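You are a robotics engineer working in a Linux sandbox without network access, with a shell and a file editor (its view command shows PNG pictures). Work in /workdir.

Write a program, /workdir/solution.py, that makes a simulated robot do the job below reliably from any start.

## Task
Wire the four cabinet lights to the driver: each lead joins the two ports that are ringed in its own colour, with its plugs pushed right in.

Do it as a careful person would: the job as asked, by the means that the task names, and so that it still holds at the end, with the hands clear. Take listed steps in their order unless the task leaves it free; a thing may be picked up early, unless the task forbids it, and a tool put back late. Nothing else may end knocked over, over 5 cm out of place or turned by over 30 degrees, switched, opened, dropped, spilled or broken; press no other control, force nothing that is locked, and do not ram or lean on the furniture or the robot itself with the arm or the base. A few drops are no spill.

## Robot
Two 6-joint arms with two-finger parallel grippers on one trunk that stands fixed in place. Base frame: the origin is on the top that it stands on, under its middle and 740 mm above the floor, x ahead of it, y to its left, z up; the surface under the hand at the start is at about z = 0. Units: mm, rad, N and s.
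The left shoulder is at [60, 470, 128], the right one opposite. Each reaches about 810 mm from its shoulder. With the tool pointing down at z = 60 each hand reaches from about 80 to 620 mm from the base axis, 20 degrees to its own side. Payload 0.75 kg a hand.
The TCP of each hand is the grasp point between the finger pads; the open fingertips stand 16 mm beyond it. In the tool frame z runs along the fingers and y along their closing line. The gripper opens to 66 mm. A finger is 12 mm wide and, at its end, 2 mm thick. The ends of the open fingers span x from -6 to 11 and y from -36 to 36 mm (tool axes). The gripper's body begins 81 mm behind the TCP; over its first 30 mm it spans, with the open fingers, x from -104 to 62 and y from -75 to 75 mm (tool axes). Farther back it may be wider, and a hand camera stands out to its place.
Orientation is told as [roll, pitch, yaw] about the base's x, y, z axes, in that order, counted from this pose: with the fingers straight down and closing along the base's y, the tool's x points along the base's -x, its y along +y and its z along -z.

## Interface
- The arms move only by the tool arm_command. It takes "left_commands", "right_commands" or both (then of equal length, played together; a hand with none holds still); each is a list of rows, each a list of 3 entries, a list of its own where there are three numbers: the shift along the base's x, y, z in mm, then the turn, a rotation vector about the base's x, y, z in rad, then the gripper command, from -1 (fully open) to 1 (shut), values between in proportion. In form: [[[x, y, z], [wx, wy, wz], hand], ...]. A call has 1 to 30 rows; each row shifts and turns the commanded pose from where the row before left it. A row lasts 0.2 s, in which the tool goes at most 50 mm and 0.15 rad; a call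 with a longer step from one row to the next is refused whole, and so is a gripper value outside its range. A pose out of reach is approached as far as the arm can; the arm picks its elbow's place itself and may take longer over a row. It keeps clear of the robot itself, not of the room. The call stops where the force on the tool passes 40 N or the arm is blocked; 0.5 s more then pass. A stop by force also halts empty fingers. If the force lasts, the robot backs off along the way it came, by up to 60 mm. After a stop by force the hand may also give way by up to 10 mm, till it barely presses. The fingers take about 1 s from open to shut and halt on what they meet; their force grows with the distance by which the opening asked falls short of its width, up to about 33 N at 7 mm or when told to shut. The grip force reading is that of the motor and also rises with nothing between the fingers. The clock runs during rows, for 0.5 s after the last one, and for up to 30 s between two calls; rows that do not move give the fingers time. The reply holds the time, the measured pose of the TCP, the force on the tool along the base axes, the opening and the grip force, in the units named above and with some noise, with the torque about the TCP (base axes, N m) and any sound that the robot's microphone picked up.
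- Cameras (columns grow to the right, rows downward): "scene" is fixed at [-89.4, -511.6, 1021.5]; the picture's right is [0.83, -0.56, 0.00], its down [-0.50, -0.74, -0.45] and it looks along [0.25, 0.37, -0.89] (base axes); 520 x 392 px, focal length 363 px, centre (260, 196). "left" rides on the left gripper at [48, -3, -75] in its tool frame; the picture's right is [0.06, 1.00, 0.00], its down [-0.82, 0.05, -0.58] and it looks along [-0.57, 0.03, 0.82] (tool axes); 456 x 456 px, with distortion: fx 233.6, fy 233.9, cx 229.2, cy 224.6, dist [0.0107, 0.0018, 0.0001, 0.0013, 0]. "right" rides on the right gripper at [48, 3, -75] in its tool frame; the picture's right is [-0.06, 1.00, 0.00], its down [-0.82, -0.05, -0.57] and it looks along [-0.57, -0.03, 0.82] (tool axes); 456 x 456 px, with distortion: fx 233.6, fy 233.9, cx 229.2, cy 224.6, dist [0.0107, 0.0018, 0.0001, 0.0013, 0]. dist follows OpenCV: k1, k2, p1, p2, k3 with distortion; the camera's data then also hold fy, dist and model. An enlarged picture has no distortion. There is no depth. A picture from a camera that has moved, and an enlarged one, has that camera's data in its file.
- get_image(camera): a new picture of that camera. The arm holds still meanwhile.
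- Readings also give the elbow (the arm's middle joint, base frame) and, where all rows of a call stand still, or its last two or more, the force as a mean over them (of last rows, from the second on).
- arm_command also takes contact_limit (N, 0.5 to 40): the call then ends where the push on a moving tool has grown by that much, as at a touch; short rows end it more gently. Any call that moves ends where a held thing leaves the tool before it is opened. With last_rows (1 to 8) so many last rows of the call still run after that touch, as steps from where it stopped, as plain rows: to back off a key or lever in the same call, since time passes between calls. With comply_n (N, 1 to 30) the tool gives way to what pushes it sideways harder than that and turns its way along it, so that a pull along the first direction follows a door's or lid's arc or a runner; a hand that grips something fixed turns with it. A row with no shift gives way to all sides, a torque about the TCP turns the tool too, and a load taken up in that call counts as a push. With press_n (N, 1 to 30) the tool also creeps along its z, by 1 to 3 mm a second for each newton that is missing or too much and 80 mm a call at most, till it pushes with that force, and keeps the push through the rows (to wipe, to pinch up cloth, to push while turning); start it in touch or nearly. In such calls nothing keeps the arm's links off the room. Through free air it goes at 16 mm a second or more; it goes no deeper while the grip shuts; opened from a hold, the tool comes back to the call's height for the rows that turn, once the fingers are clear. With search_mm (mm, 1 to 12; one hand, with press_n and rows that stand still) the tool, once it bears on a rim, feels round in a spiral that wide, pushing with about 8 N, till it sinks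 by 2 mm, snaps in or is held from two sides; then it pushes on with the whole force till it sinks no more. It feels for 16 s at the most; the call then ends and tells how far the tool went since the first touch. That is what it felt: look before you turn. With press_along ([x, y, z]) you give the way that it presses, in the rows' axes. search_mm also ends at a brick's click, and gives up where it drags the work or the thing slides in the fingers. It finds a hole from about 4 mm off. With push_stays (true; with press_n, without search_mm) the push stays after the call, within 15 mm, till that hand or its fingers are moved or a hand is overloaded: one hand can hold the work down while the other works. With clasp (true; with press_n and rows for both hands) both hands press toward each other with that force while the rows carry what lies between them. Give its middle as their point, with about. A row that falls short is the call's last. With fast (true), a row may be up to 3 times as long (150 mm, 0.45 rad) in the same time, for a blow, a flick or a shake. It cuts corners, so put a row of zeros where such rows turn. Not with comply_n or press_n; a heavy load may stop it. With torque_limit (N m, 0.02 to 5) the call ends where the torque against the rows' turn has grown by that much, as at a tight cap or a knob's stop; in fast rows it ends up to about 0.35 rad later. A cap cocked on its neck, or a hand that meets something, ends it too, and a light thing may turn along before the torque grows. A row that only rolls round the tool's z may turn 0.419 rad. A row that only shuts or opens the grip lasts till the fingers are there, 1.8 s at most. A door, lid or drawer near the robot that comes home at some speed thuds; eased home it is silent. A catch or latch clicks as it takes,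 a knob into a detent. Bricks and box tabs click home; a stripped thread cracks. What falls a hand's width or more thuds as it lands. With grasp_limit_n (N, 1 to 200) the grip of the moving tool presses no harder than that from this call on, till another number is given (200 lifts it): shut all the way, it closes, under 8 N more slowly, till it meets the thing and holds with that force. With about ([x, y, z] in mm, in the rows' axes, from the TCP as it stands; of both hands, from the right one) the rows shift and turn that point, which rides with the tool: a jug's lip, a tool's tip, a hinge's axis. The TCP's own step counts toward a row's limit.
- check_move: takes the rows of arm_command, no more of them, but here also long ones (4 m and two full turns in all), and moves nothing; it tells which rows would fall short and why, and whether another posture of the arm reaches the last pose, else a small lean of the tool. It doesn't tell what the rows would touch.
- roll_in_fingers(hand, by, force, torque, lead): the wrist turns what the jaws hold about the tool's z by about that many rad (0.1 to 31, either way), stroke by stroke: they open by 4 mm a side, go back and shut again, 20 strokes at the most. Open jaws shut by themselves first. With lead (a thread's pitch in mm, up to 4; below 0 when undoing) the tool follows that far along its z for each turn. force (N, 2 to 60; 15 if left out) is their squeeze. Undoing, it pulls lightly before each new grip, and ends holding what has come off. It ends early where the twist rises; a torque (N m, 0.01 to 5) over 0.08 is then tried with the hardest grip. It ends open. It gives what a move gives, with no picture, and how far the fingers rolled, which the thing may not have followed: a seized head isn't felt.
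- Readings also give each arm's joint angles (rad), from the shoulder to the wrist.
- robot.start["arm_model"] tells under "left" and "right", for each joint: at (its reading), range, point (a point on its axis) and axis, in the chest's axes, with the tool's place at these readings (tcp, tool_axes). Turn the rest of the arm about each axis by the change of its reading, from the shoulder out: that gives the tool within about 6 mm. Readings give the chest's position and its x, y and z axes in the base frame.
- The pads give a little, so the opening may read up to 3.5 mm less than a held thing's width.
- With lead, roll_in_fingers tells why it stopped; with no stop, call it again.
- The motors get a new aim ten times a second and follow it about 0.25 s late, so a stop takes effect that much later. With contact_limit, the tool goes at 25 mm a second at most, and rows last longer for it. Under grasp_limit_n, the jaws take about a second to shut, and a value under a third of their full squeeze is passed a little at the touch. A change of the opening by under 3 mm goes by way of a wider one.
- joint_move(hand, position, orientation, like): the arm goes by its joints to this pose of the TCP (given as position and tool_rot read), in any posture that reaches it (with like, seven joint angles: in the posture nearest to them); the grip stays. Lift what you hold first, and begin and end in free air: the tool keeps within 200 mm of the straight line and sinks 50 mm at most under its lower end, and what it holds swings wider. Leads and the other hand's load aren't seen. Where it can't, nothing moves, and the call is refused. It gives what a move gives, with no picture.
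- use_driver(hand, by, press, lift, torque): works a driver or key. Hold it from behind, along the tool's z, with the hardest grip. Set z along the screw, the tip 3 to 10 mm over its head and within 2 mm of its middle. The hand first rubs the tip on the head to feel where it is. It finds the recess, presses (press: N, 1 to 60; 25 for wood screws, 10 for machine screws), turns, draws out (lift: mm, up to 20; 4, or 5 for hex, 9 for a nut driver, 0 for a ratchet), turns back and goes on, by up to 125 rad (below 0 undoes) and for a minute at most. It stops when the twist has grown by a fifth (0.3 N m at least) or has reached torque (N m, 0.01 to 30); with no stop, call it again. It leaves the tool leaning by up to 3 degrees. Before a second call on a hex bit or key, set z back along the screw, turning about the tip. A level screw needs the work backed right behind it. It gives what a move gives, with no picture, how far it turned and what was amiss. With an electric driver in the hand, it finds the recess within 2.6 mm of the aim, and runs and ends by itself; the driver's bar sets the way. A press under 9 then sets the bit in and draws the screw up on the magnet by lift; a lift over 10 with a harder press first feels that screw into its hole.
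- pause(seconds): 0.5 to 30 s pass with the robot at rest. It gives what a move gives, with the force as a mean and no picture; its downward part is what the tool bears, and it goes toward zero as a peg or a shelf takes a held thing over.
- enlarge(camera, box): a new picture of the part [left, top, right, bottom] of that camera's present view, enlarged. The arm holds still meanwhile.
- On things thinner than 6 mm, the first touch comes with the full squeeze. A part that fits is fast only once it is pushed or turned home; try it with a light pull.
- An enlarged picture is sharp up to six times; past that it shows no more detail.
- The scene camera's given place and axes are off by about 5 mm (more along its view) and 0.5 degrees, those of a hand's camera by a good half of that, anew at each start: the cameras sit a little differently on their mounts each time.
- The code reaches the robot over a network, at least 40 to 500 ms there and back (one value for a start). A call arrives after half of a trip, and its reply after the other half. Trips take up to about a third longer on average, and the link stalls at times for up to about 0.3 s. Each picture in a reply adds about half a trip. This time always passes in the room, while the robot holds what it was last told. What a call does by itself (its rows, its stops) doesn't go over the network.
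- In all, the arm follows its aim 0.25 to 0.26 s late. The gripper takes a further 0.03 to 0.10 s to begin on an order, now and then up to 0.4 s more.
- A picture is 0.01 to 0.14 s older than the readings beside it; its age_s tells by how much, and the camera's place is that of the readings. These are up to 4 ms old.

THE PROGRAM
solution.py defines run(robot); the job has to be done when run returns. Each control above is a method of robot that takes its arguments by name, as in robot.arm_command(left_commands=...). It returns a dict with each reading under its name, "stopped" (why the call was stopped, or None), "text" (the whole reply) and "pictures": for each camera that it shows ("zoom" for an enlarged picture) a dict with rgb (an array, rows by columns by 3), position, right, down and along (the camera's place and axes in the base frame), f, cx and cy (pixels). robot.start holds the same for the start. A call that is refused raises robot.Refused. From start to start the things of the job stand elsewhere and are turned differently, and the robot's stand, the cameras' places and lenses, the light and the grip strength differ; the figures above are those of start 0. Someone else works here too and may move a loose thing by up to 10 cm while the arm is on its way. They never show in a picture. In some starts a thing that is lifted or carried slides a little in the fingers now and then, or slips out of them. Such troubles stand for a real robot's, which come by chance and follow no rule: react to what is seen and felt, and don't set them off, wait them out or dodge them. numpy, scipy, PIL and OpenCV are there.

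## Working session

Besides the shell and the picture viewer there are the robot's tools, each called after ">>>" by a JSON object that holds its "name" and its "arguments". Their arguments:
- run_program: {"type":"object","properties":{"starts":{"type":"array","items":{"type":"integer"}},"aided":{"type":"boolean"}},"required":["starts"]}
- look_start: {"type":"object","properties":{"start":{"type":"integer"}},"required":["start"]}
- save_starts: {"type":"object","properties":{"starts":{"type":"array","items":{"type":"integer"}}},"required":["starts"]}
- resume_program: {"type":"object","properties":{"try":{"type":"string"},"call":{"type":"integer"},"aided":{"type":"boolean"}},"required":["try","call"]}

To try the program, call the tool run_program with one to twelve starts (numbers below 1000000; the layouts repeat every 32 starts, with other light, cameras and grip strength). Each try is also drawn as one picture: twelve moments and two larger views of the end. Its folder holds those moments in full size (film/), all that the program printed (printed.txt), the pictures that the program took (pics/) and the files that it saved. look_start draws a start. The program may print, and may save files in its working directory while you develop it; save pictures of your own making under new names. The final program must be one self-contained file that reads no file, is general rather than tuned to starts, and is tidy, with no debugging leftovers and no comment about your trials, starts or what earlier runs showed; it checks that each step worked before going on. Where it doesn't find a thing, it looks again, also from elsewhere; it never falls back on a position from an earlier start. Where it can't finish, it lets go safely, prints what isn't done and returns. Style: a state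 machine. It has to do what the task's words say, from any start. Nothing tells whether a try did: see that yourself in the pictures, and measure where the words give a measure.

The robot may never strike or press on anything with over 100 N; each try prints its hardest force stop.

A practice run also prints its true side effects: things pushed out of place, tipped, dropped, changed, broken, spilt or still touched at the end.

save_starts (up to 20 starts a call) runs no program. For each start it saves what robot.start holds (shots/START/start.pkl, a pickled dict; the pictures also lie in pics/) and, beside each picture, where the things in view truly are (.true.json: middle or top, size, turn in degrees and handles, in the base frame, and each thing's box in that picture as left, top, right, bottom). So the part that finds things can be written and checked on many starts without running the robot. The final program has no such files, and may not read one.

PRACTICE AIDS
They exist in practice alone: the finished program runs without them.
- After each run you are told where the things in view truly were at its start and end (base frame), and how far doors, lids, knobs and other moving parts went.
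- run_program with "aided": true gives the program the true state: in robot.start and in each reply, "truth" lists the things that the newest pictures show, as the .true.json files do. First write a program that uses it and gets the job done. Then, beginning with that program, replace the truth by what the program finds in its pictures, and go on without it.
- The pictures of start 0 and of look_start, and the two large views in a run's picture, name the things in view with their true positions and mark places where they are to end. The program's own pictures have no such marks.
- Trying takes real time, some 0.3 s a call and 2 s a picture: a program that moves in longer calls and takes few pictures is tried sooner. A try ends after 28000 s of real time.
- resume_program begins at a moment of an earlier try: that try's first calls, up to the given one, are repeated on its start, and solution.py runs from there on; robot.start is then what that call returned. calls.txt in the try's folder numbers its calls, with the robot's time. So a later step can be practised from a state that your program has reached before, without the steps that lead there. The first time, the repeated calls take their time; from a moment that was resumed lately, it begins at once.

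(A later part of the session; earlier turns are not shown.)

```bash
cd /workdir; cat src/p0_head.py src/p4_job.py
```

```text
import itertools
import re

import cv2
import numpy as np
from scipy.optimize import least_squares
from scipy.spatial.transform import Rotation

UP = np.array([0.0, 0.0, 1.0])
rad = np.radians


class Trouble(Exception):
    """A step didn't work."""


# ---------------------------------------------------------------- geometry

def unit(v):
    v = np.asarray(v, float)
    return v / np.maximum(np.linalg.norm(v, axis=-1, keepdims=True), 1e-9)


def norm(v):
    return float(np.linalg.norm(v))


def turn(rotvec):
    return Rotation.from_rotvec(rotvec).as_matrix()


def rotvec_of(matrix):
    return Rotation.from_matrix(matrix).as_rotvec()


def rot_y(a):
    c, s = np.cos(a), np.sin(a)
    return np.array([[c, 0, s], [0, 1, 0], [-s, 0, c]])


def rot_z(a):
    c, s = np.cos(a), np.sin(a)
    return np.array([[c, -s, 0], [s, c, 0], [0, 0, 1]])


def heading(a):
    return np.array([np.cos(a), np.sin(a), 0.0])


def bearing(v):
    return float(np.arctan2(v[1], v[0]))


def wrap(a):
    return (a + np.pi) % (2 * np.pi) - np.pi


def angle_between(a, b):
    return float(np.arccos(np.clip(unit(a) @ unit(b), -1, 1)))


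def shortest_turn(a, b):
    """The least rotation that takes direction a to direction b."""
    return turn(unit(np.cross(a, b)) * angle_between(a, b))


FINGERS_DOWN = np.diag([-1.0, 1.0, -1.0])


def leaning(azimuth, lean):
    """Tool axes with the camera's side towards `azimuth`; a lean above 0 lowers that side."""
    return rot_z(azimuth + np.pi) @ rot_y(-lean) @ FINGERS_DOWN



# ---------------------------------------------------------------- the job

# A plug is held at a slant to the tool's x, so that the hand stands beside it at the port.
SLANTS = rad([40, 35, 31, 27, 24])     # from the best down
LEAST_SLANT = rad(22.5)
SPARE_SLANTS = rad([12, 0, 180])       # for tight places; the plug is then laid down and taken anew
USUAL_GRIP = Plug([11.5, 0.0, 19.5], rot_y(-SLANTS[0])[:, 0])
PICK_GAP, LOOSE_GAP = 27.0, 17.0
LEAD_REACH = 215.0                     # how far from its seated end a lead's other plug may be laid
PLUGGING_FORCE = 24.0
RETREAT = 45.0                         # how far the fingers draw back from a plug that they have let go
MOST_SETBACKS = 30


class Wiring:
    """A state machine: each state is a method that does one step, checks it and gives the next."""

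    def __init__(self, robot):
        self.robot = robot
        self.sounds = []
        self.arms = [Arm(robot, side, self.sounds) for side in ("left", "right")]
        self.room = Room()
        self.colours = [None] * len(PORTS)
        self.last_seen, self.worker = {}, {}
        self.right_in = {}     # for each port, whether its plug was last seen to stand right in
        self.setbacks = self.misses = self.sweeps = 0
        self.colour = self.index = self.port = self.azimuth = self.angle = self.held = None
        self.plugs, self.tried_azimuths = [], []

    def run(self):
        state = self.start
        while state:
            try:
                state = state()
            except (Trouble, self.robot.Refused) as trouble:
                print("Setback:", trouble)
                self.setbacks += 1
                self.misses += 1
                state = self.recover if self.setbacks <= MOST_SETBACKS else self.finish

    # helpers: moving

    def go(self, goal, levels=(0, 150, 185, 220), then=()):
        """Move to a pose if there is a way to it, and on from there through the poses of `then`."""
        for path in self.room.routes(self.arm, goal, levels, self.anchor() if self.held else None):
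            if self.arm.can_follow(path, then):
                self.arm.follow(path)
                return True
        return False

    def park(self):
        arm = self.arm
        if not any(self.go((np.array([x, y * arm.way, 230.0]), FINGERS_DOWN), (0, 150, 230, 300))
                   for x, y in ((330, 400), (400, 330))):
            raise Trouble("the %s arm has no way to its rest" % arm.side)

    def rise(self, by):
        """Lift the hand, also where it has been pressing on something."""
        arm, goal = self.arm, self.arm.pos[2] + by
        for _ in range(4):
            if arm.pos[2] < goal - 5:
                arm.shift(UP * (goal - arm.pos[2]))

    def touch_force(self):
        return float(np.clip(self.arm.upward_force, 2.0, 8.0)) + 5.0

    def lowest(self, touch):
        """How low the hand may be sent without pressing harder than `touch`."""
        return self.arm.pos[2] + (self.arm.upward_force - touch) / STIFFNESS

    def lower_to_touch(self, most):
        arm, (pos, axes), touch = self.arm, self.arm.pose, self.touch_force()
        for _ in range(int(most / 3)):
            if arm.upward_force < touch:
                arm.nudge((np.r_[pos[:2], arm.pos[2] - 3.0], axes), 3.0)

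    # helpers: looking

    def look_at(self, points, distance, attempt=0, slope=0.0):
        """A picture of these points from above, or by `slope` from the side. Each attempt
        takes it from another direction."""
        arm, middle = self.arm, points.mean(0)
        now, options = arm.inverse(arm.pose), []
        hand = np.vstack(hand_points(FULL_GAP))
        for azimuth, lean, sight, side in itertools.product(rad(np.arange(0, 360, 20)), rad([0, -18, -36]) + slope,
                                                            rad([4, 28]), rad([-15, 0, 15])):
            axes = leaning(azimuth, lean)
            ray = axes @ unit([-np.sin(sight), np.sin(side), np.cos(sight)])
            pose = (middle - ray * distance - axes @ arm.mount[0], axes)
            if arm.ease(pose) > 0.2 and pose[0][2] > 150:
                cost = (12 * (1 - arm.would_see(pose, points).mean()) + 3 * abs(angle_between(ray, -UP) - slope)
                        + 0.1 * self.room.in_arches(pose, hand) + 0.3 * norm(arm.inverse(pose) - now)
                        + 1.5 * np.cos(azimuth - 2.1 * attempt) * (attempt > 0))
                options.append((cost, pose))
        for _, pose in sorted(options, key=lambda option: option[0])[:80]:
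            if self.room.clearance(arm, pose, hand) > 25 and self.go(pose):
                return arm.look()
        raise Trouble("the %s arm has no place to look from" % arm.side)

    def ports_of(self, colour):
        return [i for i, c in enumerate(self.colours) if c == colour]

    def anchor(self):
        """Where the present lead's seated end is, if it has one."""
        seated = [i for i in self.ports_of(self.colour) if i in self.room.seated]
        return self.room.panel.port(seated[0]) if seated else None

    def spot_plugs(self, view, colour):
        """The loose plugs of a colour in a wide picture, each checked in an enlarged one."""
        panel = self.room.panel
        fixed = [] if panel is None else [panel.port(i) + UP * height for i in self.ports_of(colour)
                                          for height in ((0, 15, 30) if i in self.room.seated else (0,))]

        def may_be(plug):
            sight = plug.middle - view.pos
            return all(angle_between(sight, point - view.pos) * norm(sight) > 15 for point in fixed)

        plugs, zoomed = [], []
        for guess in filter(may_be, plug_candidates(view, colour, 9.0, 10)):
            if len(zoomed) < 4 and all(norm(guess.middle - place) > 48 for place in zoomed):
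                zoomed.append(guess.middle)
                for plug in loose_plugs(self.arm.zoom(guess.middle, 75), colour, (9.0, 40.0), may_be):
                    if plug.quality > 0.72 and all(norm(plug.middle - other.middle) > 11 for other in plugs):
                        plugs.append(plug)
            if len(plugs) + len(self.room.seated & set(self.ports_of(colour))) >= 2:
                break
        return plugs

    def see_again(self, plug, half_widths=(42, 70)):
        for half_width in half_widths:
            view = self.arm.zoom(plug.middle, half_width)
            found = loose_plugs(view, self.colour, (plug.middle[2],),
                                lambda p: norm(p.middle - plug.middle) < 0.8 * half_width)
            if found:
                return min(found, key=lambda p: norm(p.middle - plug.middle) + 20 * angle_between(p.axis, plug.axis))
        raise Trouble("the %s plug isn't where it was" % self.colour)

    def examine(self, index, near, radius):
        """Take a close picture of a port that should have its plug, and note what it shows."""
        colour = self.colours[index]
        view = self.arm.zoom(near.centre + UP * 12, 28 + radius)
        port = find_port(view, colour, near.centre, near.normal, radius)
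        if port and socket_share(view, port) > 0.6:
            self.room.seated.discard(index)
        elif port:
            verdict = stands_right_in(view, colour, port)
            if verdict is not None:
                self.right_in[index] = verdict
        return port

    def proud(self):
        """The ports whose plugs stand too high."""
        return {i for i in self.room.seated if not self.right_in.get(i, True)}

    # helpers: gripping

    def grasp_room(self, pose):
        """By how much a grasp has more room than it needs: from things, from the joints'
        limits and from the straight wrist, where small moves take wide swings."""
        arm, body = self.arm, hand_points(PICK_GAP)[1]
        from_panel = self.room.from_panel(pose[0] + body @ pose[1].T).min()
        return min(self.room.clearance(arm, pose, body) - 12, from_panel - 19,
                   200 * arm.ease(pose) - 25, 100 * (arm.inverse(pose)[4] - 0.4))

    def grasp_at(self, plug):
        """The tool pose that takes the plug as it lies now."""
        pose = grasp_pose(plug, self.angle)
        if self.grasp_room(pose) < -14:
            self.last_seen[self.colour] = plug.middle
            raise Trouble("the %s plug has slid to where the hand has no room" % self.colour)
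        return pose

    def check_grip(self):
        if not self.arm.holds_plug:
            raise Trouble("the %s plug isn't between the fingers" % self.colour)

    def measure_grip(self):
        """See how the plug lies in the fingers, and tell whether it can be plugged in like that."""
        arm = self.arm
        self.check_grip()
        self.held = arm.held_plug(arm.zoom(arm.in_base(self.held).at(-12), 32), self.colour, self.held)
        return self.grip_will_do()

    def grip_will_do(self):
        ahead = (self.held.face - FINGER_CORNER) @ self.held.axis
        return self.held.quality > 0.5 and 1.5 < ahead < 14 and LEAST_SLANT < self.held.slant < rad(70)

    def put_down(self):
        """Lay the held plug on the bench where there is room for a good grip, and loosen the fingers."""
        arm, anchor, options = self.arm, self.anchor(), []
        now = arm.in_base(self.held)
        self.angle = SLANTS[0] if anchor is None else SLANTS[2]
        for x, y, way in itertools.product(range(80, 561, 30), range(-150, 521, 30), rad(np.arange(0, 360, 20))):
            plug = Plug([x, y * arm.way, BODY_RADIUS], heading(way))
            cost = norm((plug.middle - now.middle)[:2])
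            if anchor is None:
                options.append((cost + 70 * angle_between(plug.axis, now.axis) + 2 * max(260 - y, 0), plug))
            elif norm(plug.tail - anchor) < LEAD_REACH:
                outward = angle_between(plug.axis, (plug.tail - anchor) * [1, 1, 0])
                options.append((cost + 100 * abs(outward - rad(25)), plug))
        for _, plug in sorted(options, key=lambda option: option[0]):
            if (self.room.from_panel(np.array([plug.tip, plug.tail])).min() < 25
                    or self.grasp_room(grasp_pose(plug, self.angle)) < 8):
                continue
            axes = grasp_pose(plug, self.held.slant)[1]
            pos = plug.face - axes @ self.held.face
            if self.grasp_room((pos, axes)) > 0 and self.go((pos + UP * 45, axes), (0, 100, 140, 180, 220)):
                break
        else:
            raise Trouble("there is no room to lay the %s plug down" % self.colour)
        arm.nudge((pos + UP * 20, axes))
        self.lower_to_touch(39)
        plug, self.held = arm.in_base(self.held), None
        self.last_seen[self.colour] = plug.middle
        arm.set_gap(LOOSE_GAP)
        return plug

    # helpers: plugging in

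    def azimuths(self, held):
        """The sides from which the hand can work at the present port, the best first: with room
        for it, outside the leads' arches, and unlike those that have failed."""
        arm, room, options = self.arm, self.room, []
        fingers, body = hand_points(2 * BODY_RADIUS)
        hand = np.vstack([fingers, body])
        others = sorted(room.seated - {self.index})
        anchors = [room.panel.port(i) for i in others if self.colours[i] == self.colour]
        wanted = (bearing(self.port.centre - anchors[0]) if anchors
                  else arm.way * rad(90 if PORTS[self.index, 1] < 0 else 60))
        for azimuth in arm.way * rad(np.arange(-20, 220, 10)):
            pos, axes = home = plugging_pose(held, self.port, azimuth, -PIN_LENGTH)
            over, back = self.over_port(held, azimuth), drawn_back(home, RETREAT)
            ease = min(arm.ease(pose) for pose in (home, over, back))
            free = min(room.clearance(arm, pose, body) for pose in (home, back))
            if ease < 0.1 or free < 5:
                continue
            aside = room.from_panel(pos + hand @ axes.T, room.plug_boxes(others)).min() if others else 35
            cost = (15 * abs(wrap(azimuth - wanted)) - 1.5 * min(aside, 22) - min(free, 20) - 50 * min(ease, 0.3)
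                    + 0.15 * room.in_arches(home, body)
                    + sum(20 * max(1 - abs(wrap(azimuth - tried)) / rad(25), 0) for tried in self.tried_azimuths))
            options.append((cost, azimuth))
        return [azimuth for _, azimuth in sorted(options)]

    def over_port(self, held, azimuth):
        """Where a carried plug arrives: over its port, with the camera raised for a good view of it."""
        return plugging_pose(held, self.port, azimuth, 38, max(rad(50) - held.slant, 0.0))

    def note_port(self, port):
        self.room.panel.origin += port.centre - self.room.panel.port(self.index)
        self.port = port

    def sight_port(self, radius, half_width):
        """Measure the port, and in a close picture the held plug too. A ring that isn't
        where it was expected only counts if its empty socket shows."""
        arm = self.arm
        self.check_grip()
        view = arm.zoom((arm.in_base(self.held).tail + 1.2 * self.port.centre - UP * 8) / 2.2, half_width)
        if half_width < 60:
            held = arm.held_plug(view, self.colour, self.held, steady=True)
            self.held = held if held.quality > 0.6 else self.held
        port = find_port(view, self.colour, self.port.centre, self.port.normal, radius)
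        if port and (norm(port.centre - self.port.centre) < 12 or socket_share(view, port) > 0.2):
            self.note_port(port)
< truncated lines 340-404 >
...       seen = find_panel(view, self.colours)
            if seen:
                panel = self.room.panel = seen
                self.colours = seen.colours
                for i in sorted(self.room.seated):
                    if may_be_empty(view, self.colours[i], panel.port(i)):
                        self.examine(i, Port(panel.port(i), panel.axes[:, 2], 0.0), 6)
                if all(self.colours):
                    return self.carry if self.held else self.choose
        raise Trouble("the panel's ports can't be made out")

    def choose(self):
        """Work from the panel's middle outward, and give every lead its first plug before any its
        second: a finished lead's loop tends to fall over the middle, and would hide the ports there."""
        jobs, panel = [], self.room.panel
        for colour in HUES:
            ports = self.ports_of(colour)
            arm = self.worker.setdefault(colour, self.arms[int(panel.place(PORTS[ports]).mean(0)[1] < panel.origin[1])])
            depth = {i: -PORTS[i, 0] * np.sign(panel.axes[1, 0]) * arm.way for i in ports if i not in self.room.seated}
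            if depth:
                jobs.append((-len(depth), arm is not self.arm, -max(depth.values()), max(depth, key=depth.get), arm))
        if not jobs:
            return self.inspect
        *_, index, arm = min(jobs, key=lambda job: job[:4])
        if index != self.index:
            self.index, self.colour, self.tried_azimuths, self.misses, self.sweeps = index, self.colours[index], [], 0, 0
        if self.misses >= 5:
            self.worker[self.colour] = arm = self.arms[1 - self.arms.index(arm)]
            self.misses = 0
        if arm is self.arm:
            return self.find
        self.park()
        self.arm = arm
        return self.survey

    def find(self):
        """Look for the lead's loose plugs: where they should be, and then all about."""
        arm, anchor = self.arm, self.anchor()
        first = self.last_seen.get(self.colour, np.array([380.0, 400.0 * arm.way, 0.0]))
        if anchor is None:
            places = [first, first] + [np.array([x, y * arm.way, 0.0]) for y in (280, 460, 80, -120) for x in (290, 460)]
        else:
            places = [anchor + reach * heading(bearing(first - anchor) - arm.way * rad(aside))
                      for reach in (160, 110) for aside in (15, 75, -50, 135, 200)]
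        for attempt, place in enumerate(places, self.misses):
            view = self.look_at(place * [1, 1, 0] + np.vstack([circle(50, 4), circle(110, 8)]), 300, attempt)
            arm.learn_mount(view)
            self.plugs = self.spot_plugs(view, self.colour)
            if self.plugs:
                self.last_seen[self.colour] = self.plugs[0].middle
                return self.approach
        raise Trouble("no loose %s plug is to be seen" % self.colour)

    def approach(self):
        """Bring the open fingers over the plug that is easiest to take."""
        arm, options = self.arm, []
        for plug in self.plugs:
            for rank, angle in enumerate(np.r_[SLANTS, SPARE_SLANTS]):
                room = self.grasp_room(grasp_pose(plug, angle))
                on_arch = self.anchor() is not None and rad(33) < angle - plug.dip < np.pi / 2
                if room > 0 and not on_arch:
                    options.append((rank - plug.quality - min(room, 10) / 20, angle, plug))
        for _, angle, plug in sorted(options, key=lambda option: option[0]):
            pos, axes = grasp_pose(plug, angle)
            if self.go((pos + UP * 75, axes), then=[(pos, axes)]):
                self.plugs, self.angle = [self.see_again(plug, (70, 120))], angle
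                pos, axes = self.grasp_at(self.plugs[0])
                arm.set_gap(PICK_GAP, 1)
                arm.nudge((pos + UP * 24, axes))
                return self.grasp
        self.misses += 2
        raise Trouble("no grip on the %s plug is within reach" % self.colour)

    def grasp(self):
        """Go down round the plug, shut the fingers and lift it."""
        arm, plug, touch = self.arm, self.plugs[0], self.touch_force()
        for attempt in range(6):
            self.plugs = [plug] = [self.see_again(plug)]
            goal, axes = self.grasp_at(plug)
            pos = np.r_[goal[:2], max(goal[2], self.lowest(touch)) if attempt else goal[2] + 3.5]
            off = pos - arm.pos
            if attempt and norm(off[:2]) < 1.6 and abs(off[2]) < 1.3:
                break
            arm.nudge((pos, axes), 6.0)
        if arm.pos[2] - goal[2] > 6.0:
            return self.sweep_out
        taken = arm.in_tool(plug)
        self.held = Plug(taken.face * [1, 0, 1], taken.axis * [1, 0, 1])
        arm.set_gap(0.0, 6)
        self.check_grip()
        self.rise(55)
        self.check_grip()
        return self.carry if self.angle < np.pi / 2 and self.measure_grip() else self.lay_down

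    def sweep_out(self):
        """A finger has come down on something beside the plug: slide it off that, and with
        it sweep the plug into the open."""
        arm, plug = self.arm, self.plugs[0]
        self.sweeps += 1
        if self.sweeps % 4 == 0:
            raise Trouble("the fingers can't get down round the %s plug" % self.colour)
        (start, axes), goal = arm.pose, grasp_pose(plug, self.angle)[0]
        across = unit(axes[:, 1] * [1, 1, 0])
        left, right = self.room.from_panel(plug.middle + np.outer([25, -25], across))
        way = across * np.sign(left - right + 1e-3) * (-1 if self.sweeps % 4 == 3 else 1)
        for step in range(1, 8):
            arm.nudge((np.r_[(start + 4 * step * way)[:2], max(goal[2] + 1.5, self.lowest(5.0))], axes), 4.0)
        arm.shift(-6 * way)
        self.rise(20)
        self.plugs = [Plug(plug.face + 18 * way, plug.axis)]
        return self.grasp

    def lay_down(self):
        """Put the plug down in the open to take it anew. The fingers stay low on both
        sides of it while the hand turns, for its cable would spring it away."""
        arm, reversed_grip = self.arm, abs(self.held.slant) > np.pi / 2
        plug = self.put_down()
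        if reversed_grip:
            arm.set_gap(PICK_GAP, 1)
            self.rise(70)
            return self.survey
        self.plugs = [plug]
        pos, axes = grasp_pose(plug, self.angle)
        arm.nudge((pos + UP * 2, axes))
        return self.grasp

    def carry(self):
        """Bring the plug over its port, with the hand on the side that has most room. A lead's first
        plug comes in low from the panel's end, so that the other one trails on the free bench.
        The second comes in from the hand's side, which brushes cables away behind the port."""
        arm, panel = self.arm, self.room.panel
        self.port = Port(panel.port(self.index), UP, 0.0)
        levels = (100, 130, 160, 190, 220)
        outward = panel.axes[:, 0] * np.sign(PORTS[self.index, 0])
        back = -panel.axes[:, 1] * (0.2 if PORTS[self.index, 1] > 0 else 0.8)
        trailing = self.anchor() is None and norm(self.port.centre - arm.pos) > 200
        for self.azimuth in self.azimuths(self.held):
            pos, axes = over = self.over_port(self.held, self.azimuth)
            home = plugging_pose(self.held, self.port, self.azimuth, -PIN_LENGTH)
            then = [home, drawn_back(home, RETREAT)]
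            way_in = 170 * unit((outward + back) * [1, 1, 0]) + UP * 20 if trailing else 50 * heading(self.azimuth)
            beside = (pos + way_in, axes)
            arrived = (self.room.clearance(arm, beside, hand_points(0)[1]) > 20
                       and self.go(beside, levels[:3] if trailing else levels, [over] + then)
                       and self.go(over, levels[:2]))
            if arrived or self.go(over, levels, then):
                self.tried_azimuths.append(self.azimuth)
                return self.align if self.measure_grip() else self.lay_down
        raise Trouble("the %s port is out of reach" % self.colour)

    def align(self):
        """Steer the pin over the hole by what the camera sees. A push makes the tip
        creep away from the hand, so it is set a little to the hand's side."""
        self.sounds.clear()
        for aside in (18, -36, None):
            if self.sight_port(45, 90):
                break
            if aside is None:
                raise Trouble("the %s port can't be made out" % self.colour)
            self.arm.shift(aside * heading(self.azimuth + np.pi / 2) + UP * 4)
        for _ in range(3):
            self.steer(0.5, 20, 2.0)
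            if not (self.sight_port(12, 46) or self.sight_port(30, 85)):
                raise Trouble("the %s port can't be made out" % self.colour)
            if norm(self.tip_offset() - [0.5, 0, 20]) < 10:
                break
        for _ in range(3):
            if not self.grip_will_do():
                self.rise(50)
                return self.lay_down
            self.steer(0.5, 3.5, 0.8)
            self.sight_port(6, 36)
            if norm(self.tip_offset()[:2] - [0.5, 0]) < 1.3:
                break
        if self.tip_offset()[2] > 7 or norm(self.tip_offset()[:2]) > 5:
            raise Trouble("something keeps the hand from the %s port" % self.colour)
        return self.insert

    def insert(self):
        """Set the pin down and draw it lightly to and fro till it drops into the hole."""
        for along in (0.5, -0.3, -1.0, -1.0, -1.5, -2.5, -3.5, 0.0, 2.0, 3.5):
            self.aim(along, -4.0 if self.arm.upward_force < 13 else self.tip_offset()[2], 3.0)
            self.sight_port(6, 36)
            if self.snapped() or self.tip_offset()[2] < -2.7:
                return self.push
        raise Trouble("the %s plug didn't find its hole" % self.colour)

    def push(self):
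        self.push_home()
        if not self.snapped():
            raise Trouble("the %s plug didn't snap in" % self.colour)
        return self.release

    def release(self):
        """Let go, draw the fingers back from the plug and its cable, and see that it stands right in."""
        arm = self.arm
        self.held = None
        self.room.seated.add(self.index)
        self.right_in.pop(self.index, None)
        arm.set_gap(PICK_GAP - 3)
        arm.shift(UP * 6)
        arm.nudge(drawn_back(arm.pose, RETREAT))
        self.port = self.examine(self.index, self.port, 10) or self.port
        if self.index in self.proud():
            return self.regrip
        arm.shift(UP * 70 - 20 * arm.axes[:, 2] * (self.room.room_aside(arm, arm.pose, hand_points(0)[1]) > 40), 25.0)
        return self.survey

    def inspect(self):
        """Look at every plug from the side once more: the hand may have brushed it since it snapped in."""
        panel = self.room.panel
        self.right_in = {i: False for i in self.proud()}
        for side, attempt in itertools.product((-1, 1), range(4)):
            unseen = [i for i in sorted(self.room.seated - set(self.right_in)) if PORTS[i, 0] * side > 0]
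            if unseen:
                self.look_at(panel.place(PORTS[unseen]), 270, attempt, rad(48))
                offset, radius = np.zeros(3), 30
                for i in unseen:
                    port = self.examine(i, Port(panel.port(i) + offset, UP, 0.0), radius)
                    if port and port.quality > 0.45:
                        offset, radius = port.centre - panel.port(i), 14
        if len(self.room.seated) < len(PORTS):
            return self.survey
        return self.revisit if self.proud() else self.finish

    def revisit(self):
        """Bring the open fingers to a plug that stands too high in its port."""
        self.index = min(self.proud())
        self.colour = self.colours[self.index]
        if self.arm is not self.worker[self.colour]:
            self.park()
            self.arm = self.worker[self.colour]
            return self.survey
        self.port = Port(self.room.panel.port(self.index), UP, 0.0)
        for self.azimuth in self.azimuths(USUAL_GRIP):
            home = plugging_pose(USUAL_GRIP, self.port, self.azimuth, -PIN_LENGTH)
            self.arm.set_gap(PICK_GAP, 1)
            if self.go(drawn_back((home[0] + UP * 30, home[1]), RETREAT), (160, 190, 220), [home]):
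                self.tried_azimuths.append(self.azimuth)
                return self.regrip
        raise Trouble("the %s port is out of reach" % self.colour)

    def regrip(self):
        """Take hold of a plug that stands too high in its port, and push it again."""
        arm = self.arm
        self.setbacks += 1
        for back, radius in ((RETREAT, 30), (22, 12), (0, 6), (0, 6)):
            port = self.examine(self.index, self.port, radius)
            if back == RETREAT and not port:
                raise Trouble("the %s port can't be made out" % self.colour)
            if back == RETREAT and (self.index not in self.proud() or self.setbacks > MOST_SETBACKS):
                return self.recover if self.setbacks <= MOST_SETBACKS else self.finish
            self.port = port or self.port
            arm.nudge(drawn_back(plugging_pose(USUAL_GRIP, self.port, self.azimuth, 4 - PIN_LENGTH), back))
        self.held = USUAL_GRIP
        arm.set_gap(0.0, 6)
        self.check_grip()
        self.sounds.clear()
        self.push_home()
        return self.release

    def recover(self):
        """Get clear after a setback, and take up the work from what is there now."""
        arm = self.arm
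        if self.held and arm.holds_plug and self.index not in self.room.seated:
            self.rise(max(105 - arm.pos[2], 0))
            if self.misses % 3 == 0 or not self.measure_grip():
                return self.lay_down
            return self.carry if self.misses % 3 == 1 and self.port and self.port.quality else self.survey
        if self.held:
            self.last_seen[self.colour], self.held = arm.pos * [1, 1, 0], None
        if arm.gap < PICK_GAP - 7:
            arm.set_gap(PICK_GAP - 3)
        self.rise(max(130 - arm.pos[2], 0))
        return self.survey

    def finish(self):
        """Let go of whatever is held, take the hands away and tell what isn't done."""
        steps = [self.put_down] if self.held and self.arm.holds_plug and self.index not in self.room.seated else []
        steps += [lambda: self.arm.set_gap(PICK_GAP), lambda: self.rise(max(130 - self.arm.pos[2], 0))]
        for self.arm in sorted(self.arms, key=lambda arm: arm is not self.arm):
            for step in steps + [self.park]:
                try:
                    step()
                except (Trouble, self.robot.Refused) as trouble:
                    print("While clearing the hands:", trouble)
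            steps, self.held = [], None
        missing = ["%s at the %s" % (self.colours[i] or "a plug", "driver" if PORTS[i, 1] < 0 else "light")
                   for i in range(len(PORTS)) if i not in self.room.seated - self.proud()]
        print("Not plugged in: " + ", ".join(missing) if missing else "All four lights are wired.")


def run(robot):
    Wiring(robot).run()
```

```bash
cd /workdir; sed -n 260,336p src/p4_job.py; cat src/p9_dev.py
```

```text
        view = arm.zoom((arm.in_base(self.held).tail + 1.2 * self.port.centre - UP * 8) / 2.2, half_width)
        if half_width < 60:
            held = arm.held_plug(view, self.colour, self.held, steady=True)
            self.held = held if held.quality > 0.6 else self.held
        port = find_port(view, self.colour, self.port.centre, self.port.normal, radius)
        if port and (norm(port.centre - self.port.centre) < 12 or socket_share(view, port) > 0.2):
            self.note_port(port)
            return True
        return False

    def tip_offset(self):
        """The pin's tip from the port's middle: towards the hand's side, across that, and up."""
        offset = self.arm.in_base(self.held).tip - self.port.centre
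        return offset @ shortest_turn(UP, self.port.normal) @ rot_z(self.azimuth)

    def aim(self, along, height, step):
        pos, axes = plugging_pose(self.held, self.port, self.azimuth, height)
        self.arm.nudge((pos + along * heading(self.azimuth), axes), step)

    def steer(self, along, height, within):
        for _ in range(4):
            self.aim(along, height, 8.0)
            miss = self.tip_offset() - [along, 0, height]
            if (norm(miss[:2]) < within and abs(miss[2]) < 2.0) or self.arm.upward_force > 18:
                break

    def snapped(self):
        return self.sounds[-1:] == ["snap"]

    def push_home(self):
        """Push till the plug snaps. A load makes the soft wrist creep aside, which would
        jam the pin, so each short step also steers the hand back."""
        arm, (pos, axes), down = self.arm, self.arm.pose, -self.port.normal
        for _ in range(16):
            sunk = (arm.pos - pos) @ down
            if self.snapped() or arm.upward_force > PLUGGING_FORCE or sunk > PIN_LENGTH + 3:
                break
            on_axis = pos + sunk * down
            arm.nudge((on_axis + 0.5 * (on_axis - arm.pos) + 3 * down, axes), 5.0)

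    # states

    def start(self):
        for self.arm in self.arms:
            self.arm.set_gap(FULL_GAP, 1)
            self.park()
        return self.scout

    def scout(self):
        """Each hand looks over its own side of the bench; the leads that it sees are its work."""
        for self.arm in self.arms:
            area = np.array([[x, y * self.arm.way, 0.0] for x in (220, 340, 460, 580) for y in (290, 410, 530)])
            view = self.look_at(area, 320)
            self.arm.learn_mount(view)
            for colour in HUES:
                if colour not in self.worker:
                    plugs = [plug for plug in self.spot_plugs(view, colour) if plug.middle[1] * self.arm.way > 0]
                    if plugs:
                        self.worker[colour] = self.arm
                        self.last_seen[colour] = np.mean([plug.middle for plug in plugs], 0)
            self.park()
        return self.survey

    def survey(self):
        """Find the panel and its ports' colours, and see that the seated plugs are still there."""
        if not self.held:
            self.arm.set_gap(FULL_GAP, 1)
        panel = self.room.panel or Panel(np.array([320.0, 0.0, 0.0]), rot_z(-np.pi / 2), self.colours)
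        for attempt in range(6):
            view = self.look_at(panel.place(PORTS), 310, attempt)
            seen = find_panel(view, self.colours)
            if seen:
                panel = self.room.panel = seen
                self.colours = seen.colours
                for i in sorted(self.room.seated):
                    if may_be_empty(view, self.colours[i], panel.port(i)):


# ======== development tracing only
import pickle, time, functools, sys, traceback
np.set_printoptions(precision=1, suppress=True, linewidth=200)
CLOCK = [0.0, 0]
Plug.__repr__ = lambda p: 'Plug(%s brg %.0f dip %.0f q%.2f)' % (p.face, np.degrees(bearing(p.axis)), np.degrees(p.dip), p.quality)
def held_str(h): return 'held %s ang %.1f ahead %.1f q%.2f' % (h.face, np.degrees(np.arctan2(h.axis[2], h.axis[0])), (h.face - FINGER_CORNER) @ h.axis, h.quality)

def _wrap(owner, name, after=None, before=None):
    f = getattr(owner, name) if not isinstance(owner, dict) else owner[name]
    @functools.wraps(f)
    def g(*a, **k):
        if before: before(*a, **k)
        r = f(*a, **k)
        if after: after(r, *a, **k)
        return r
    if isinstance(owner, dict): owner[name] = g
    else: setattr(owner, name, g)

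def _cmd(r, arm, rows, **o):
    CLOCK[0] = r['clock']
    extra = [l for l in r['text'].split('\n') if not l.startswith(('left_', 'right_', 'clock', 'chest')) and 'joints allow' not in l and 'stops so far' not in l]
    if VERBOSE or extra or o:
        print('      %s t%.0f n%d' % (arm.side[0], r['clock'], len(rows)), arm.pos, 'F', np.array(r[arm.side + '_force']), 'gap', arm.gap, 'q5 %.2f' % arm.joints[4], [e[:110] for e in extra] or '')
VERBOSE = False
_wrap(Arm, 'command', _cmd)
def _take(r, arm, pic): CLOCK[1] += 1
_wrap(Arm, 'take', _take)
for _n in 'start scout survey choose find approach grasp lay_down carry align insert push release recover finish regrip revisit sweep_out inspect'.split():
    if hasattr(Wiring, _n):
        _wrap(Wiring, _n, before=lambda w, _n=_n: print('== %s t%.0f pic%d %s %s %s' % (_n, CLOCK[0], CLOCK[1], w.arm.side, w.colour, w.index)))
_wrap(Wiring, 'spot_plugs', lambda r, w, v, c: print('   spot', c, r))
_wrap(Wiring, 'see_again', lambda r, w, p, *a: print('   again', r, 'tool', w.arm.pos))
_wrap(Wiring, 'measure_grip', lambda r, w: print('   grip', held_str(w.held), r))
_wrap(Arm, 'learn_mount', lambda r, a, v: print('   mount', a.mount_errors[-1:], len(a.mount_errors)))
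def _off(w):
    d = w.arm.in_base(w.held).tip - w.port.centre; h = d @ w.port.normal; l = (d - h * w.port.normal) @ rot_z(w.azimuth)
    return 'off along %.1f across %.1f h %.1f' % (l[0], l[1], h)
_wrap(Wiring, 'sight_port', lambda r, w, *a: print('    port', w.port.centre, 'q%.2f' % w.port.quality, _off(w), 'az %.0f' % np.degrees(w.azimuth), held_str(w.held)))
_wrap(Wiring, 'release', before=lambda w: print('    SEATED', w.colour, _off(w)))
_wrap(Wiring, 'grasp', before=lambda w: print('    angle %.0f' % np.degrees(w.angle)))
_wrap(globals(), 'find_panel', lambda r, *a: print('   panel', r and (r.origin, round(np.degrees(bearing(r.axes[:, 0]))), ''.join((c or '?')[0] for c in r.colours))))
_wrap(Wiring, 'examine', lambda r, w, i, *a: print('    examine', i, 'pic%d' % CLOCK[1], r and 'q%.2f' % r.quality, w.right_in.get(i), '' if i in w.room.seated else 'EMPTY'))

MOST_SETBACKS = 12
def _limit(w):
    if CLOCK[0] > 1250: w.setbacks = 99
_wrap(Wiring, 'recover', before=_limit)
def _pushed(r, arm, pose, step=12.0):
    if step == 5.0: print('      push', arm.pos, 'F', arm.upward_force, 'q5 %.2f' % arm.joints[4])
_wrap(Arm, 'nudge', _pushed)
```

```bash
cd /workdir; cat src/p2_arm.py src/p3_room.py
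```

```text
# ---------------------------------------------------------------- arms

UPPER_ARM, FOREARM, HAND = np.array([59.55, 0.0, 300.0]), 300.0, 199.7
MOVING_JOINTS = [0, 1, 3, 4, 5, 6]
JOINT_PLAY = np.array([5.0, 8.0, 6.0, 1.5, 1.5, 2.0]) * 1e-3   # how far friction lets a joint trail
STIFFNESS = 3.5     # N for each mm that the command lies beyond what the hand rests on
FULL_GAP = 66.0
FINGER_CORNER = np.array([8.5, 0.0, 15.0])     # the fingertips' corner on the camera's side
FINGER_HEEL = np.array([-4.0, 0.0, 15.5])      # and the one on the other side


def line(start, end, step):
    """Tool poses on the straight way from one pose to another, the first left out."""
    shift, spin = end[0] - start[0], rotvec_of(end[1] @ start[1].T)
    n = int(max(1, np.ceil(norm(shift) / step), np.ceil(norm(spin) / 0.12)))
    return [(start[0] + shift * k / n, turn(spin * k / n) @ start[1]) for k in range(1, n + 1)]


class Arm:
    """One arm: its readings, its kinematics, its camera and its moves."""

    def __init__(self, robot, side, sounds):
        self.robot, self.side, self.sounds = robot, side, sounds
        self.way = 1 if side == "left" else -1
        model = robot.start["arm_model"][side]
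        self.limits = np.array(model["range"])[MOVING_JOINTS]
        self.limits[[2, 4], 0] = 0.4, 0.15     # the elbow and the wrist always stay bent
        self.shoulder = np.array(model["point"][1]) + robot.start["chest position"]
        self.grip = -1.0
        self.trail = np.zeros(6)
        self.read(robot.start)
        self.lens = View(robot.start["pictures"][side])
        self.mount = (self.axes.T @ (self.lens.pos - self.pos), self.axes.T @ self.lens.axes)
        self.mount_errors = []

    def read(self, reply):
        side = self.side
        self.pos = np.array(reply[side + "_position"], float)
        self.axes = Rotation.from_euler("xyz", reply[side + "_tool_rot"]).as_matrix() @ FINGERS_DOWN
        self.joints = np.array(reply[side + "_joint angles"])[MOVING_JOINTS]
        self.gap = float(reply[side + "_finger_gap"])
        self.upward_force = float(reply[side + "_force"][2])

    def listen(self, reply):
        self.sounds += re.findall(r"snap|pop", " ".join(re.findall(r"heard:.*", reply.get("text", ""))))
        return reply

    @property
    def pose(self):
        return self.pos, self.axes

    @property
    def holds_plug(self):
        return self.grip > 0.9 and 8.0 < self.gap < 13.8

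    def in_tool(self, plug):
        return plug.moved(self.axes.T, -self.axes.T @ self.pos)

    def in_base(self, plug):
        return plug.moved(self.axes, self.pos)

    # kinematics

    def forearm(self, q):
        """The elbow's place and the forearm's axes."""
        axes = rot_z(-self.way * q[0]) @ rot_y(q[1])
        return self.shoulder + axes @ UPPER_ARM, axes @ rot_y(q[2])

    def forward(self, q):
        elbow, axes = self.forearm(q)
        wrist = elbow + axes[:, 2] * FOREARM
        axes = axes @ rot_z(-self.way * q[3]) @ rot_y(q[4]) @ rot_z(-self.way * q[5])
        return wrist + axes[:, 2] * HAND, axes

    def inverse(self, pose):
        """The joint angles for a tool pose, with the wrist bent downward."""
        pos, axes = pose
        wrist = pos - axes[:, 2] * HAND - self.shoulder
        upper, kink = norm(UPPER_ARM), np.arctan2(UPPER_ARM[0], UPPER_ARM[2])
        cosine = np.clip((wrist @ wrist - upper ** 2 - FOREARM ** 2) / (2 * upper * FOREARM), -1, 1)
        bend, waist = np.arccos(cosine), bearing(wrist)
        lift = (np.arctan2(norm(wrist[:2]), wrist[2])
                - np.arctan2(FOREARM * np.sin(bend), upper + FOREARM * cosine) - kink)
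        m = (rot_z(waist) @ rot_y(lift + bend + kink)).T @ axes
        return np.array([-self.way * waist, lift, bend + kink, -self.way * np.arctan2(m[1, 2], m[0, 2]),
                         np.arccos(np.clip(m[2, 2], -1, 1)), -self.way * np.arctan2(m[2, 1], -m[2, 0])])

    def ease(self, pose):
        """How far a pose keeps the joints from their limits, in rad."""
        q = self.inverse(pose)
        return min((q - self.limits[:, 0]).min(), (self.limits[:, 1] - q).min())

    def eased(self, pose):
        """The pose itself, or the nearest one that keeps the joints within their limits."""
        return self.forward(np.clip(self.inverse(pose), self.limits[:, 0] + 0.03, self.limits[:, 1] - 0.06))

    def straight(self, start, end, step):
        """Tool poses along a straight line, as far as the joints allow it."""
        stations = [start] + [self.eased(pose) for pose in line(start, end, step)]
        return [pose for a, b in zip(stations, stations[1:]) for pose in self.sweep(a, b)]

    def sweep(self, start, end):
        """Tool poses along a straight line in joint space."""
        q0, q1, n = self.inverse(start), self.inverse(end), 1
        while True:
            path = [self.forward(q0 + (q1 - q0) * k / n) for k in range(n + 1)]
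            excess = max(max(norm(b[0] - a[0]) / 30, norm(rotvec_of(b[1] @ a[1].T)) / 0.135)
                         for a, b in zip(path, path[1:]))
            if excess <= 1:
                return path[1:]
            n = max(n + 1, int(n * excess))

    # moves

    def rows(self, start, path):
        return [[(b[0] - a[0]).tolist(), rotvec_of(b[1] @ a[1].T).tolist(), self.grip]
                for a, b in zip([start] + path, path)]

    def command(self, rows, **options):
        reply = self.listen(self.robot.arm_command(**{self.side + "_commands": rows}, **options))
        self.read(reply)
        return reply

    def can_follow(self, path, then=()):
        rows = self.rows(self.pose, path[::-(len(path) // 26 + 1)][::-1] + list(then))
        return "fall short" not in self.listen(self.robot.check_move(**{self.side + "_commands": rows}))["text"]

    def follow(self, path):
        """Move the tool from where it stands through the poses of `path`."""
        poses = [self.pose] + path
        for change in np.diff([self.inverse(pose) for pose in poses], axis=0):
            self.trail = np.clip(self.trail + change / JOINT_PLAY, -1, 1)
        for first in range(0, len(path), 30):
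            reply = self.command(self.rows(poses[first], path[first:first + 30]))
            if reply["stopped"] or "out of reach" in reply["text"]:
                self.trail = np.zeros(6)
                raise Trouble("a move of the %s arm ended early" % self.side)

    def nudge(self, pose, step=12.0):
        """A short straight move that allows for the play of each joint that has to turn back."""
        now, goal = self.inverse(self.pose), self.inverse(pose)
        ways = np.where(np.abs(goal - now) > 0.0012, np.sign(goal - now), self.trail)
        self.follow(self.straight(self.pose, self.forward(goal + JOINT_PLAY * (ways - self.trail)), step))

    def shift(self, by, step=12.0):
        self.nudge((self.pos + by, self.axes), step)

    def set_gap(self, gap, rest=5):
        self.grip = float(np.clip(1 - 2 * gap / FULL_GAP, -1, 1))
        self.command(self.rows(self.pose, [self.pose] * rest))

    # pictures

    def mount_error(self):
        return np.median(self.mount_errors, axis=0) if self.mount_errors else np.zeros(3)

    def take(self, picture):
        view = View(picture)
        self.axes = view.axes @ self.mount[1].T
        self.pos = view.pos - self.axes @ self.mount[0]
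        view.pos = view.pos + self.axes @ self.mount_error()
        return view

    def pixels_from(self, pose, points):
        """Where the hand's camera would show these points with the tool at `pose`."""
        local = ((np.asarray(points) - pose[0]) @ pose[1] - self.mount[0]) @ self.mount[1]
        return self.lens.project(self.lens.pos + local @ self.lens.axes.T)

    def would_see(self, pose, points):
        """Which points are in the picture from `pose` and not behind the fingers."""
        pixels = self.pixels_from(pose, points)
        column, row = (pixels - self.lens.centre).T
        free = (row < -62) | (np.abs(column) < 80 + 0.4 * row) if self.grip < 0 else row < -80
        return self.lens.shows(pixels, 14) & free

    def look(self):
        return self.take(self.listen(self.robot.get_image(camera=self.side))["pictures"][self.side])

    def zoom(self, point, half_width):
        """An enlarged picture round a point, `half_width` mm to each side of it."""
        depth = (self.axes.T @ (point - self.pos) - self.mount[0]) @ self.mount[1][:, 2]
        half = float(np.clip(half_width * self.lens.focal[0] / max(depth, 20.0), 38, 226))
        centre = np.clip(self.pixels_from(self.pose, point), half, self.lens.size - half)
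        box = np.r_[centre - half, centre + half].round().astype(int).tolist()
        return self.take(self.listen(self.robot.enlarge(camera=self.side, box=box))["pictures"]["zoom"])

    def learn_mount(self, view):
        """Note how far off its given place the camera sits, if the open fingertips stand out."""
        corners = []
        for sign in (-1, 1):
            expected = view.project(self.pos + self.axes @ (FINGER_CORNER + [0, sign * self.gap / 2, 0]))
            half = int(13 * view.pixels_per_mm(self.pos))
            left, top = (expected - half).astype(int)
            light = view.rgb[top:top + 2 * half, left:left + 2 * half].max(2)
            light = cv2.resize(light, None, fx=4, fy=4, interpolation=cv2.INTER_CUBIC)
            ground, finger = np.percentile(light, [50, 10])
            if ground < finger + 30:
                return
            dark = (light < 0.6 * ground + 0.4 * finger).astype(np.uint8)
            _, labels, stats, _ = cv2.connectedComponentsWithStats(dark)
            rows, columns = np.nonzero(labels == 1 + np.argmax(stats[1:, cv2.CC_STAT_AREA]))
            i = np.argmax(-rows - 0.7 * sign * columns)
            corners.append((np.array([columns[i], rows[i]]) + 0.5) / 4 - 0.5 + [left, top])
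        rays = view.rays(corners) @ self.axes
        between, span = np.stack([rays[1], -rays[0]], 1), [0, self.gap + 0.3, 0]
        depths = np.linalg.lstsq(between, span, rcond=None)[0]
        seen = self.axes.T @ (view.pos - self.pos) + (rays[1] * depths[0] + rays[0] * depths[1]) / 2
        error = self.mount_error() + FINGER_CORNER - seen
        if norm(between @ depths - span) < 1.5 and norm(error) < 12:
            self.mount_errors.append(error)

    def held_plug(self, view, colour, guess, steady=False):
        """The plug between the fingers, in the tool frame, starting from `guess` in that frame.
        A steady one is only expected to have slid along its axis."""
        angle_doubt, depth_doubt = (0.004, 0.5) if steady else (0.12, 3.0)

        def usable(points, names):
            local = (points - self.pos) @ self.axes
            beyond_tips = (local - FINGER_CORNER) @ guess.axis > 0.6
            behind = (local - FINGER_HEEL) @ [0.96, 0, -0.29] < -1.0
            return (names != "flank") | beyond_tips | behind

        def prior(plug):
            local = self.in_tool(plug)
            return [local.middle[1] / 0.7, local.axis[1] / 0.015, np.cross(local.axis, guess.axis)[1] / angle_doubt,
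                    np.cross(local.middle - guess.middle, guess.axis)[1] / depth_doubt]

        best = Plug(guess.face, guess.axis)
        for slide, reach in ((0, 2.0), (4, 3.0), (-4, 3.0), (8, 3.0), (-8, 3.0)):
            start = self.in_base(Plug(guess.at(slide), guess.axis))
            plug = self.in_tool(fit_plug(view, colour, start, prior, (reach, 1.5, 0.8, 0.4), usable))
            if plug.quality > best.quality + 0.2 * (slide != 0):
                best = plug
            if best.quality > 0.8:
                break
        return best


# ---------------------------------------------------------------- room and routes

WALL_X, ARM_BASE_RADIUS, POLE_RADIUS, FOREARM_RADIUS = 695.0, 97.0, 40.0, 28.0
# What stands on the panel, as boxes in its frame: middle (along, across), half sizes, height.
PANEL_BOXES = np.array([[0, 0, 200, 100, 10], [0, -59.5, 118, 27.5, 42]]
                       + [[u, 23, 16, 16, 33.5] for u in PORTS[4:, 0]]
                       + [[u, 67, 26, 26, 24] for u in PORTS[4:, 0]], float)
STANDING_HEIGHT = 50.0     # a seated plug with the stiff end of its cable
ARCH_HEIGHT, ARCH_LEAN = 195.0, 70.0     # how high a wired lead stands, and how far it may lean out
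LEAD_SPAN = 255.0          # how far apart the tails of a lead's plugs may be taken


def hand_points(gap):
    """Points on the hand's outline in the tool frame: the fingers, and the rest."""
    fingers = [[x, sign * (gap / 2 + y), 15 - 96 * t]
               for t in (0, 0.12, 0.25, 0.4, 0.55, 0.75, 1) for sign in (-1, 1)
               for x in (-4 - 12 * t, 8.5 + 8 * t) for y in (0, 2 + 32 * t)]
    rail = itertools.product((-24, 24), np.linspace(-75, 75, 7), (-81, -111))
    camera = itertools.product((38, 62), (-15, 0, 15), (-68, -95))
    bracket = [[x, y, z] for x, z in ((-102, -96), (-100, -125), (-75, -90), (-50, -95)) for y in (-21, 0, 21)]
    wrist = [point + [0, 0, z] for z in (-140, -190) for point in circle(45, 8)]
    return np.array(fingers), np.array(list(rail) + list(camera) + bracket + wrist, float)


class Room:
    """What the hands have to keep clear of."""

    def __init__(self):
        self.panel = None
        self.seated = set()

    @staticmethod
    def plug_boxes(ports):
        return np.array([[u, v, 7, 7, z + STANDING_HEIGHT] for u, v, z in PORTS[ports]]).reshape(-1, 5)

    def from_panel(self, points, boxes=None):
        """Each point's distance from the panel and all that stands on it."""
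        if self.panel is None:
            return points[:, 2] - 90.0
        boxes = np.vstack([PANEL_BOXES, self.plug_boxes(sorted(self.seated))]) if boxes is None else boxes
        local = (points - self.panel.origin) @ rot_z(bearing(self.panel.axes[:, 0]))
        beyond = np.concatenate([np.abs(local[:, None, :2] - boxes[:, :2]) - boxes[:, 2:4],
                                 (local[:, None, 2] - boxes[:, 4])[..., None]], -1)
        return (np.linalg.norm(np.maximum(beyond, 0), axis=-1) + np.minimum(beyond.max(-1), 0)).min(1)

    def room_below(self, pose, points):
        """How far these points of the hand keep from the bench and the panel with the tool at `pose`."""
        points = pose[0] + points @ pose[1].T
        return min(self.from_panel(points).min(), points[:, 2].min())

    def room_aside(self, arm, pose, points):
        """How far they and the forearm keep from the wall, the arm's own base and the robot's pole."""
        points = (pose[0] + points @ pose[1].T)[:, :2]
        elbow, axes = arm.forearm(arm.inverse(pose))
        forearm = (elbow + np.linspace(0, FOREARM, 10)[:, None] * axes[:, 2])[:, :2]
        return min(WALL_X - points[:, 0].max(),
                   np.linalg.norm(points - arm.shoulder[:2], axis=1).min() - ARM_BASE_RADIUS,
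                   np.linalg.norm(points, axis=1).min() - POLE_RADIUS,
                   np.linalg.norm(forearm, axis=1).min() - POLE_RADIUS - FOREARM_RADIUS)

    def clearance(self, arm, pose, points):
        return min(self.room_below(pose, points), self.room_aside(arm, pose, points))

    def in_arches(self, pose, points):
        """How deep these points of the hand reach into the space where the plugged-in leads arch."""
        depth, places = 0.0, pose[0] + points @ pose[1].T
        for colour in HUES if self.panel else ():
            ends = [PORTS[i] for i in self.seated if self.panel.colours[i] == colour]
            if len(ends) == 1:
                ends.append(ends[0] + [np.sign(ends[0][0]) * 110, 0, 0])
            if ends:
                start, end = self.panel.place(ends)[:, :2]
                span, offset = end - start, places[:, :2] - start
                aside = np.linalg.norm(offset - np.clip(offset @ span / (span @ span), 0, 1)[:, None] * span, axis=1)
                depth = max(depth, np.minimum(ARCH_LEAN - aside, ARCH_HEIGHT - places[:, 2]).max())
        return depth

    def routes(self, arm, goal, levels, anchor=None):
        """The ways up to one of the `levels`, across, and down to `goal`, the best first.
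        With `anchor`, the hand holds a lead whose other end is seated there."""
        if arm.ease(goal) < 0.05:
            return []
        points, options = np.vstack(hand_points(FULL_GAP * (1 - arm.grip) / 2)), []
        tether = np.inf if anchor is None else max(LEAD_SPAN, self.span(arm.pose, anchor) + 10)
        for detour, level in itertools.product((0, 1), levels):
            if detour and options:
                break
            lift, drop = [arm.eased((np.r_[pos[:2], max(pos[2], level)], axes)) for pos, axes in (arm.pose, goal)]
            below = min(self.room_below(pose, points) for pose in (lift, drop))
            aside = min(self.room_aside(arm, pose, points) for pose in (lift, drop))
            stations = [lift] + [arm.eased((pos + [70, 50 * arm.way, 0], axes)) for pos, axes in (lift, drop)
                                 if detour and self.room_aside(arm, (pos, axes), points) < 70] + [drop]
            across = [pose for a, b in zip(stations, stations[1:]) for pose in arm.sweep(a, b)]
            if all(self.room_below(pose, points) > np.clip(below - 3, 10, 25)
                   and self.room_aside(arm, pose, points) > min(aside - 3, 25)
                   and self.span(pose, anchor) < tether for pose in [lift] + across):
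                path = arm.straight(arm.pose, lift, 25) + across + arm.straight(drop, goal, 18)
                options.append((max(self.in_arches(pose, points) for pose in across) + 0.02 * level, path))
        return [path for _, path in sorted(options, key=lambda option: option[0])]

    @staticmethod
    def span(pose, anchor):
        return 0.0 if anchor is None else norm(pose[0] - anchor - UP * STANDING_HEIGHT)


def grasp_pose(plug, angle):
    """The tool pose that takes a loose plug just behind its face, at `angle` to the tool's x."""
    azimuth = bearing(plug.axis * np.cos(angle))
    slope = np.arctan2(-plug.axis[2], plug.axis @ heading(azimuth))
    axes = leaning(azimuth, slope - angle)
    down = np.cross(axes[:, 1], -plug.axis) * np.sign(np.cos(angle))
    corner, heel = axes @ FINGER_CORNER, axes @ FINGER_HEEL
    front = max(corner @ plug.axis, heel @ plug.axis)
    pos = plug.at(-5.5 - front) + down * (8.5 - max(corner @ down, heel @ down))
    too_low = plug.bottom - 1.0 - (pos[2] + min(corner[2], heel[2]))
    return pos - down * max(too_low, 0) / max(-down[2], 0.5), axes


def plugging_pose(held, port, azimuth, height, tilt=0.0):
    """The tool pose that puts the held plug's tip `height` over a port, along its axis
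    or, by `tilt`, with the camera raised."""
    axes = leaning(azimuth, np.pi / 2 - held.slant)
    axes = shortest_turn(axes @ held.axis, -port.normal) @ axes @ rot_y(tilt)
    return port.centre + port.normal * height - axes @ held.tip, axes


def drawn_back(pose, by):
    return pose[0] - by * pose[1][:, 2], pose[1]
```

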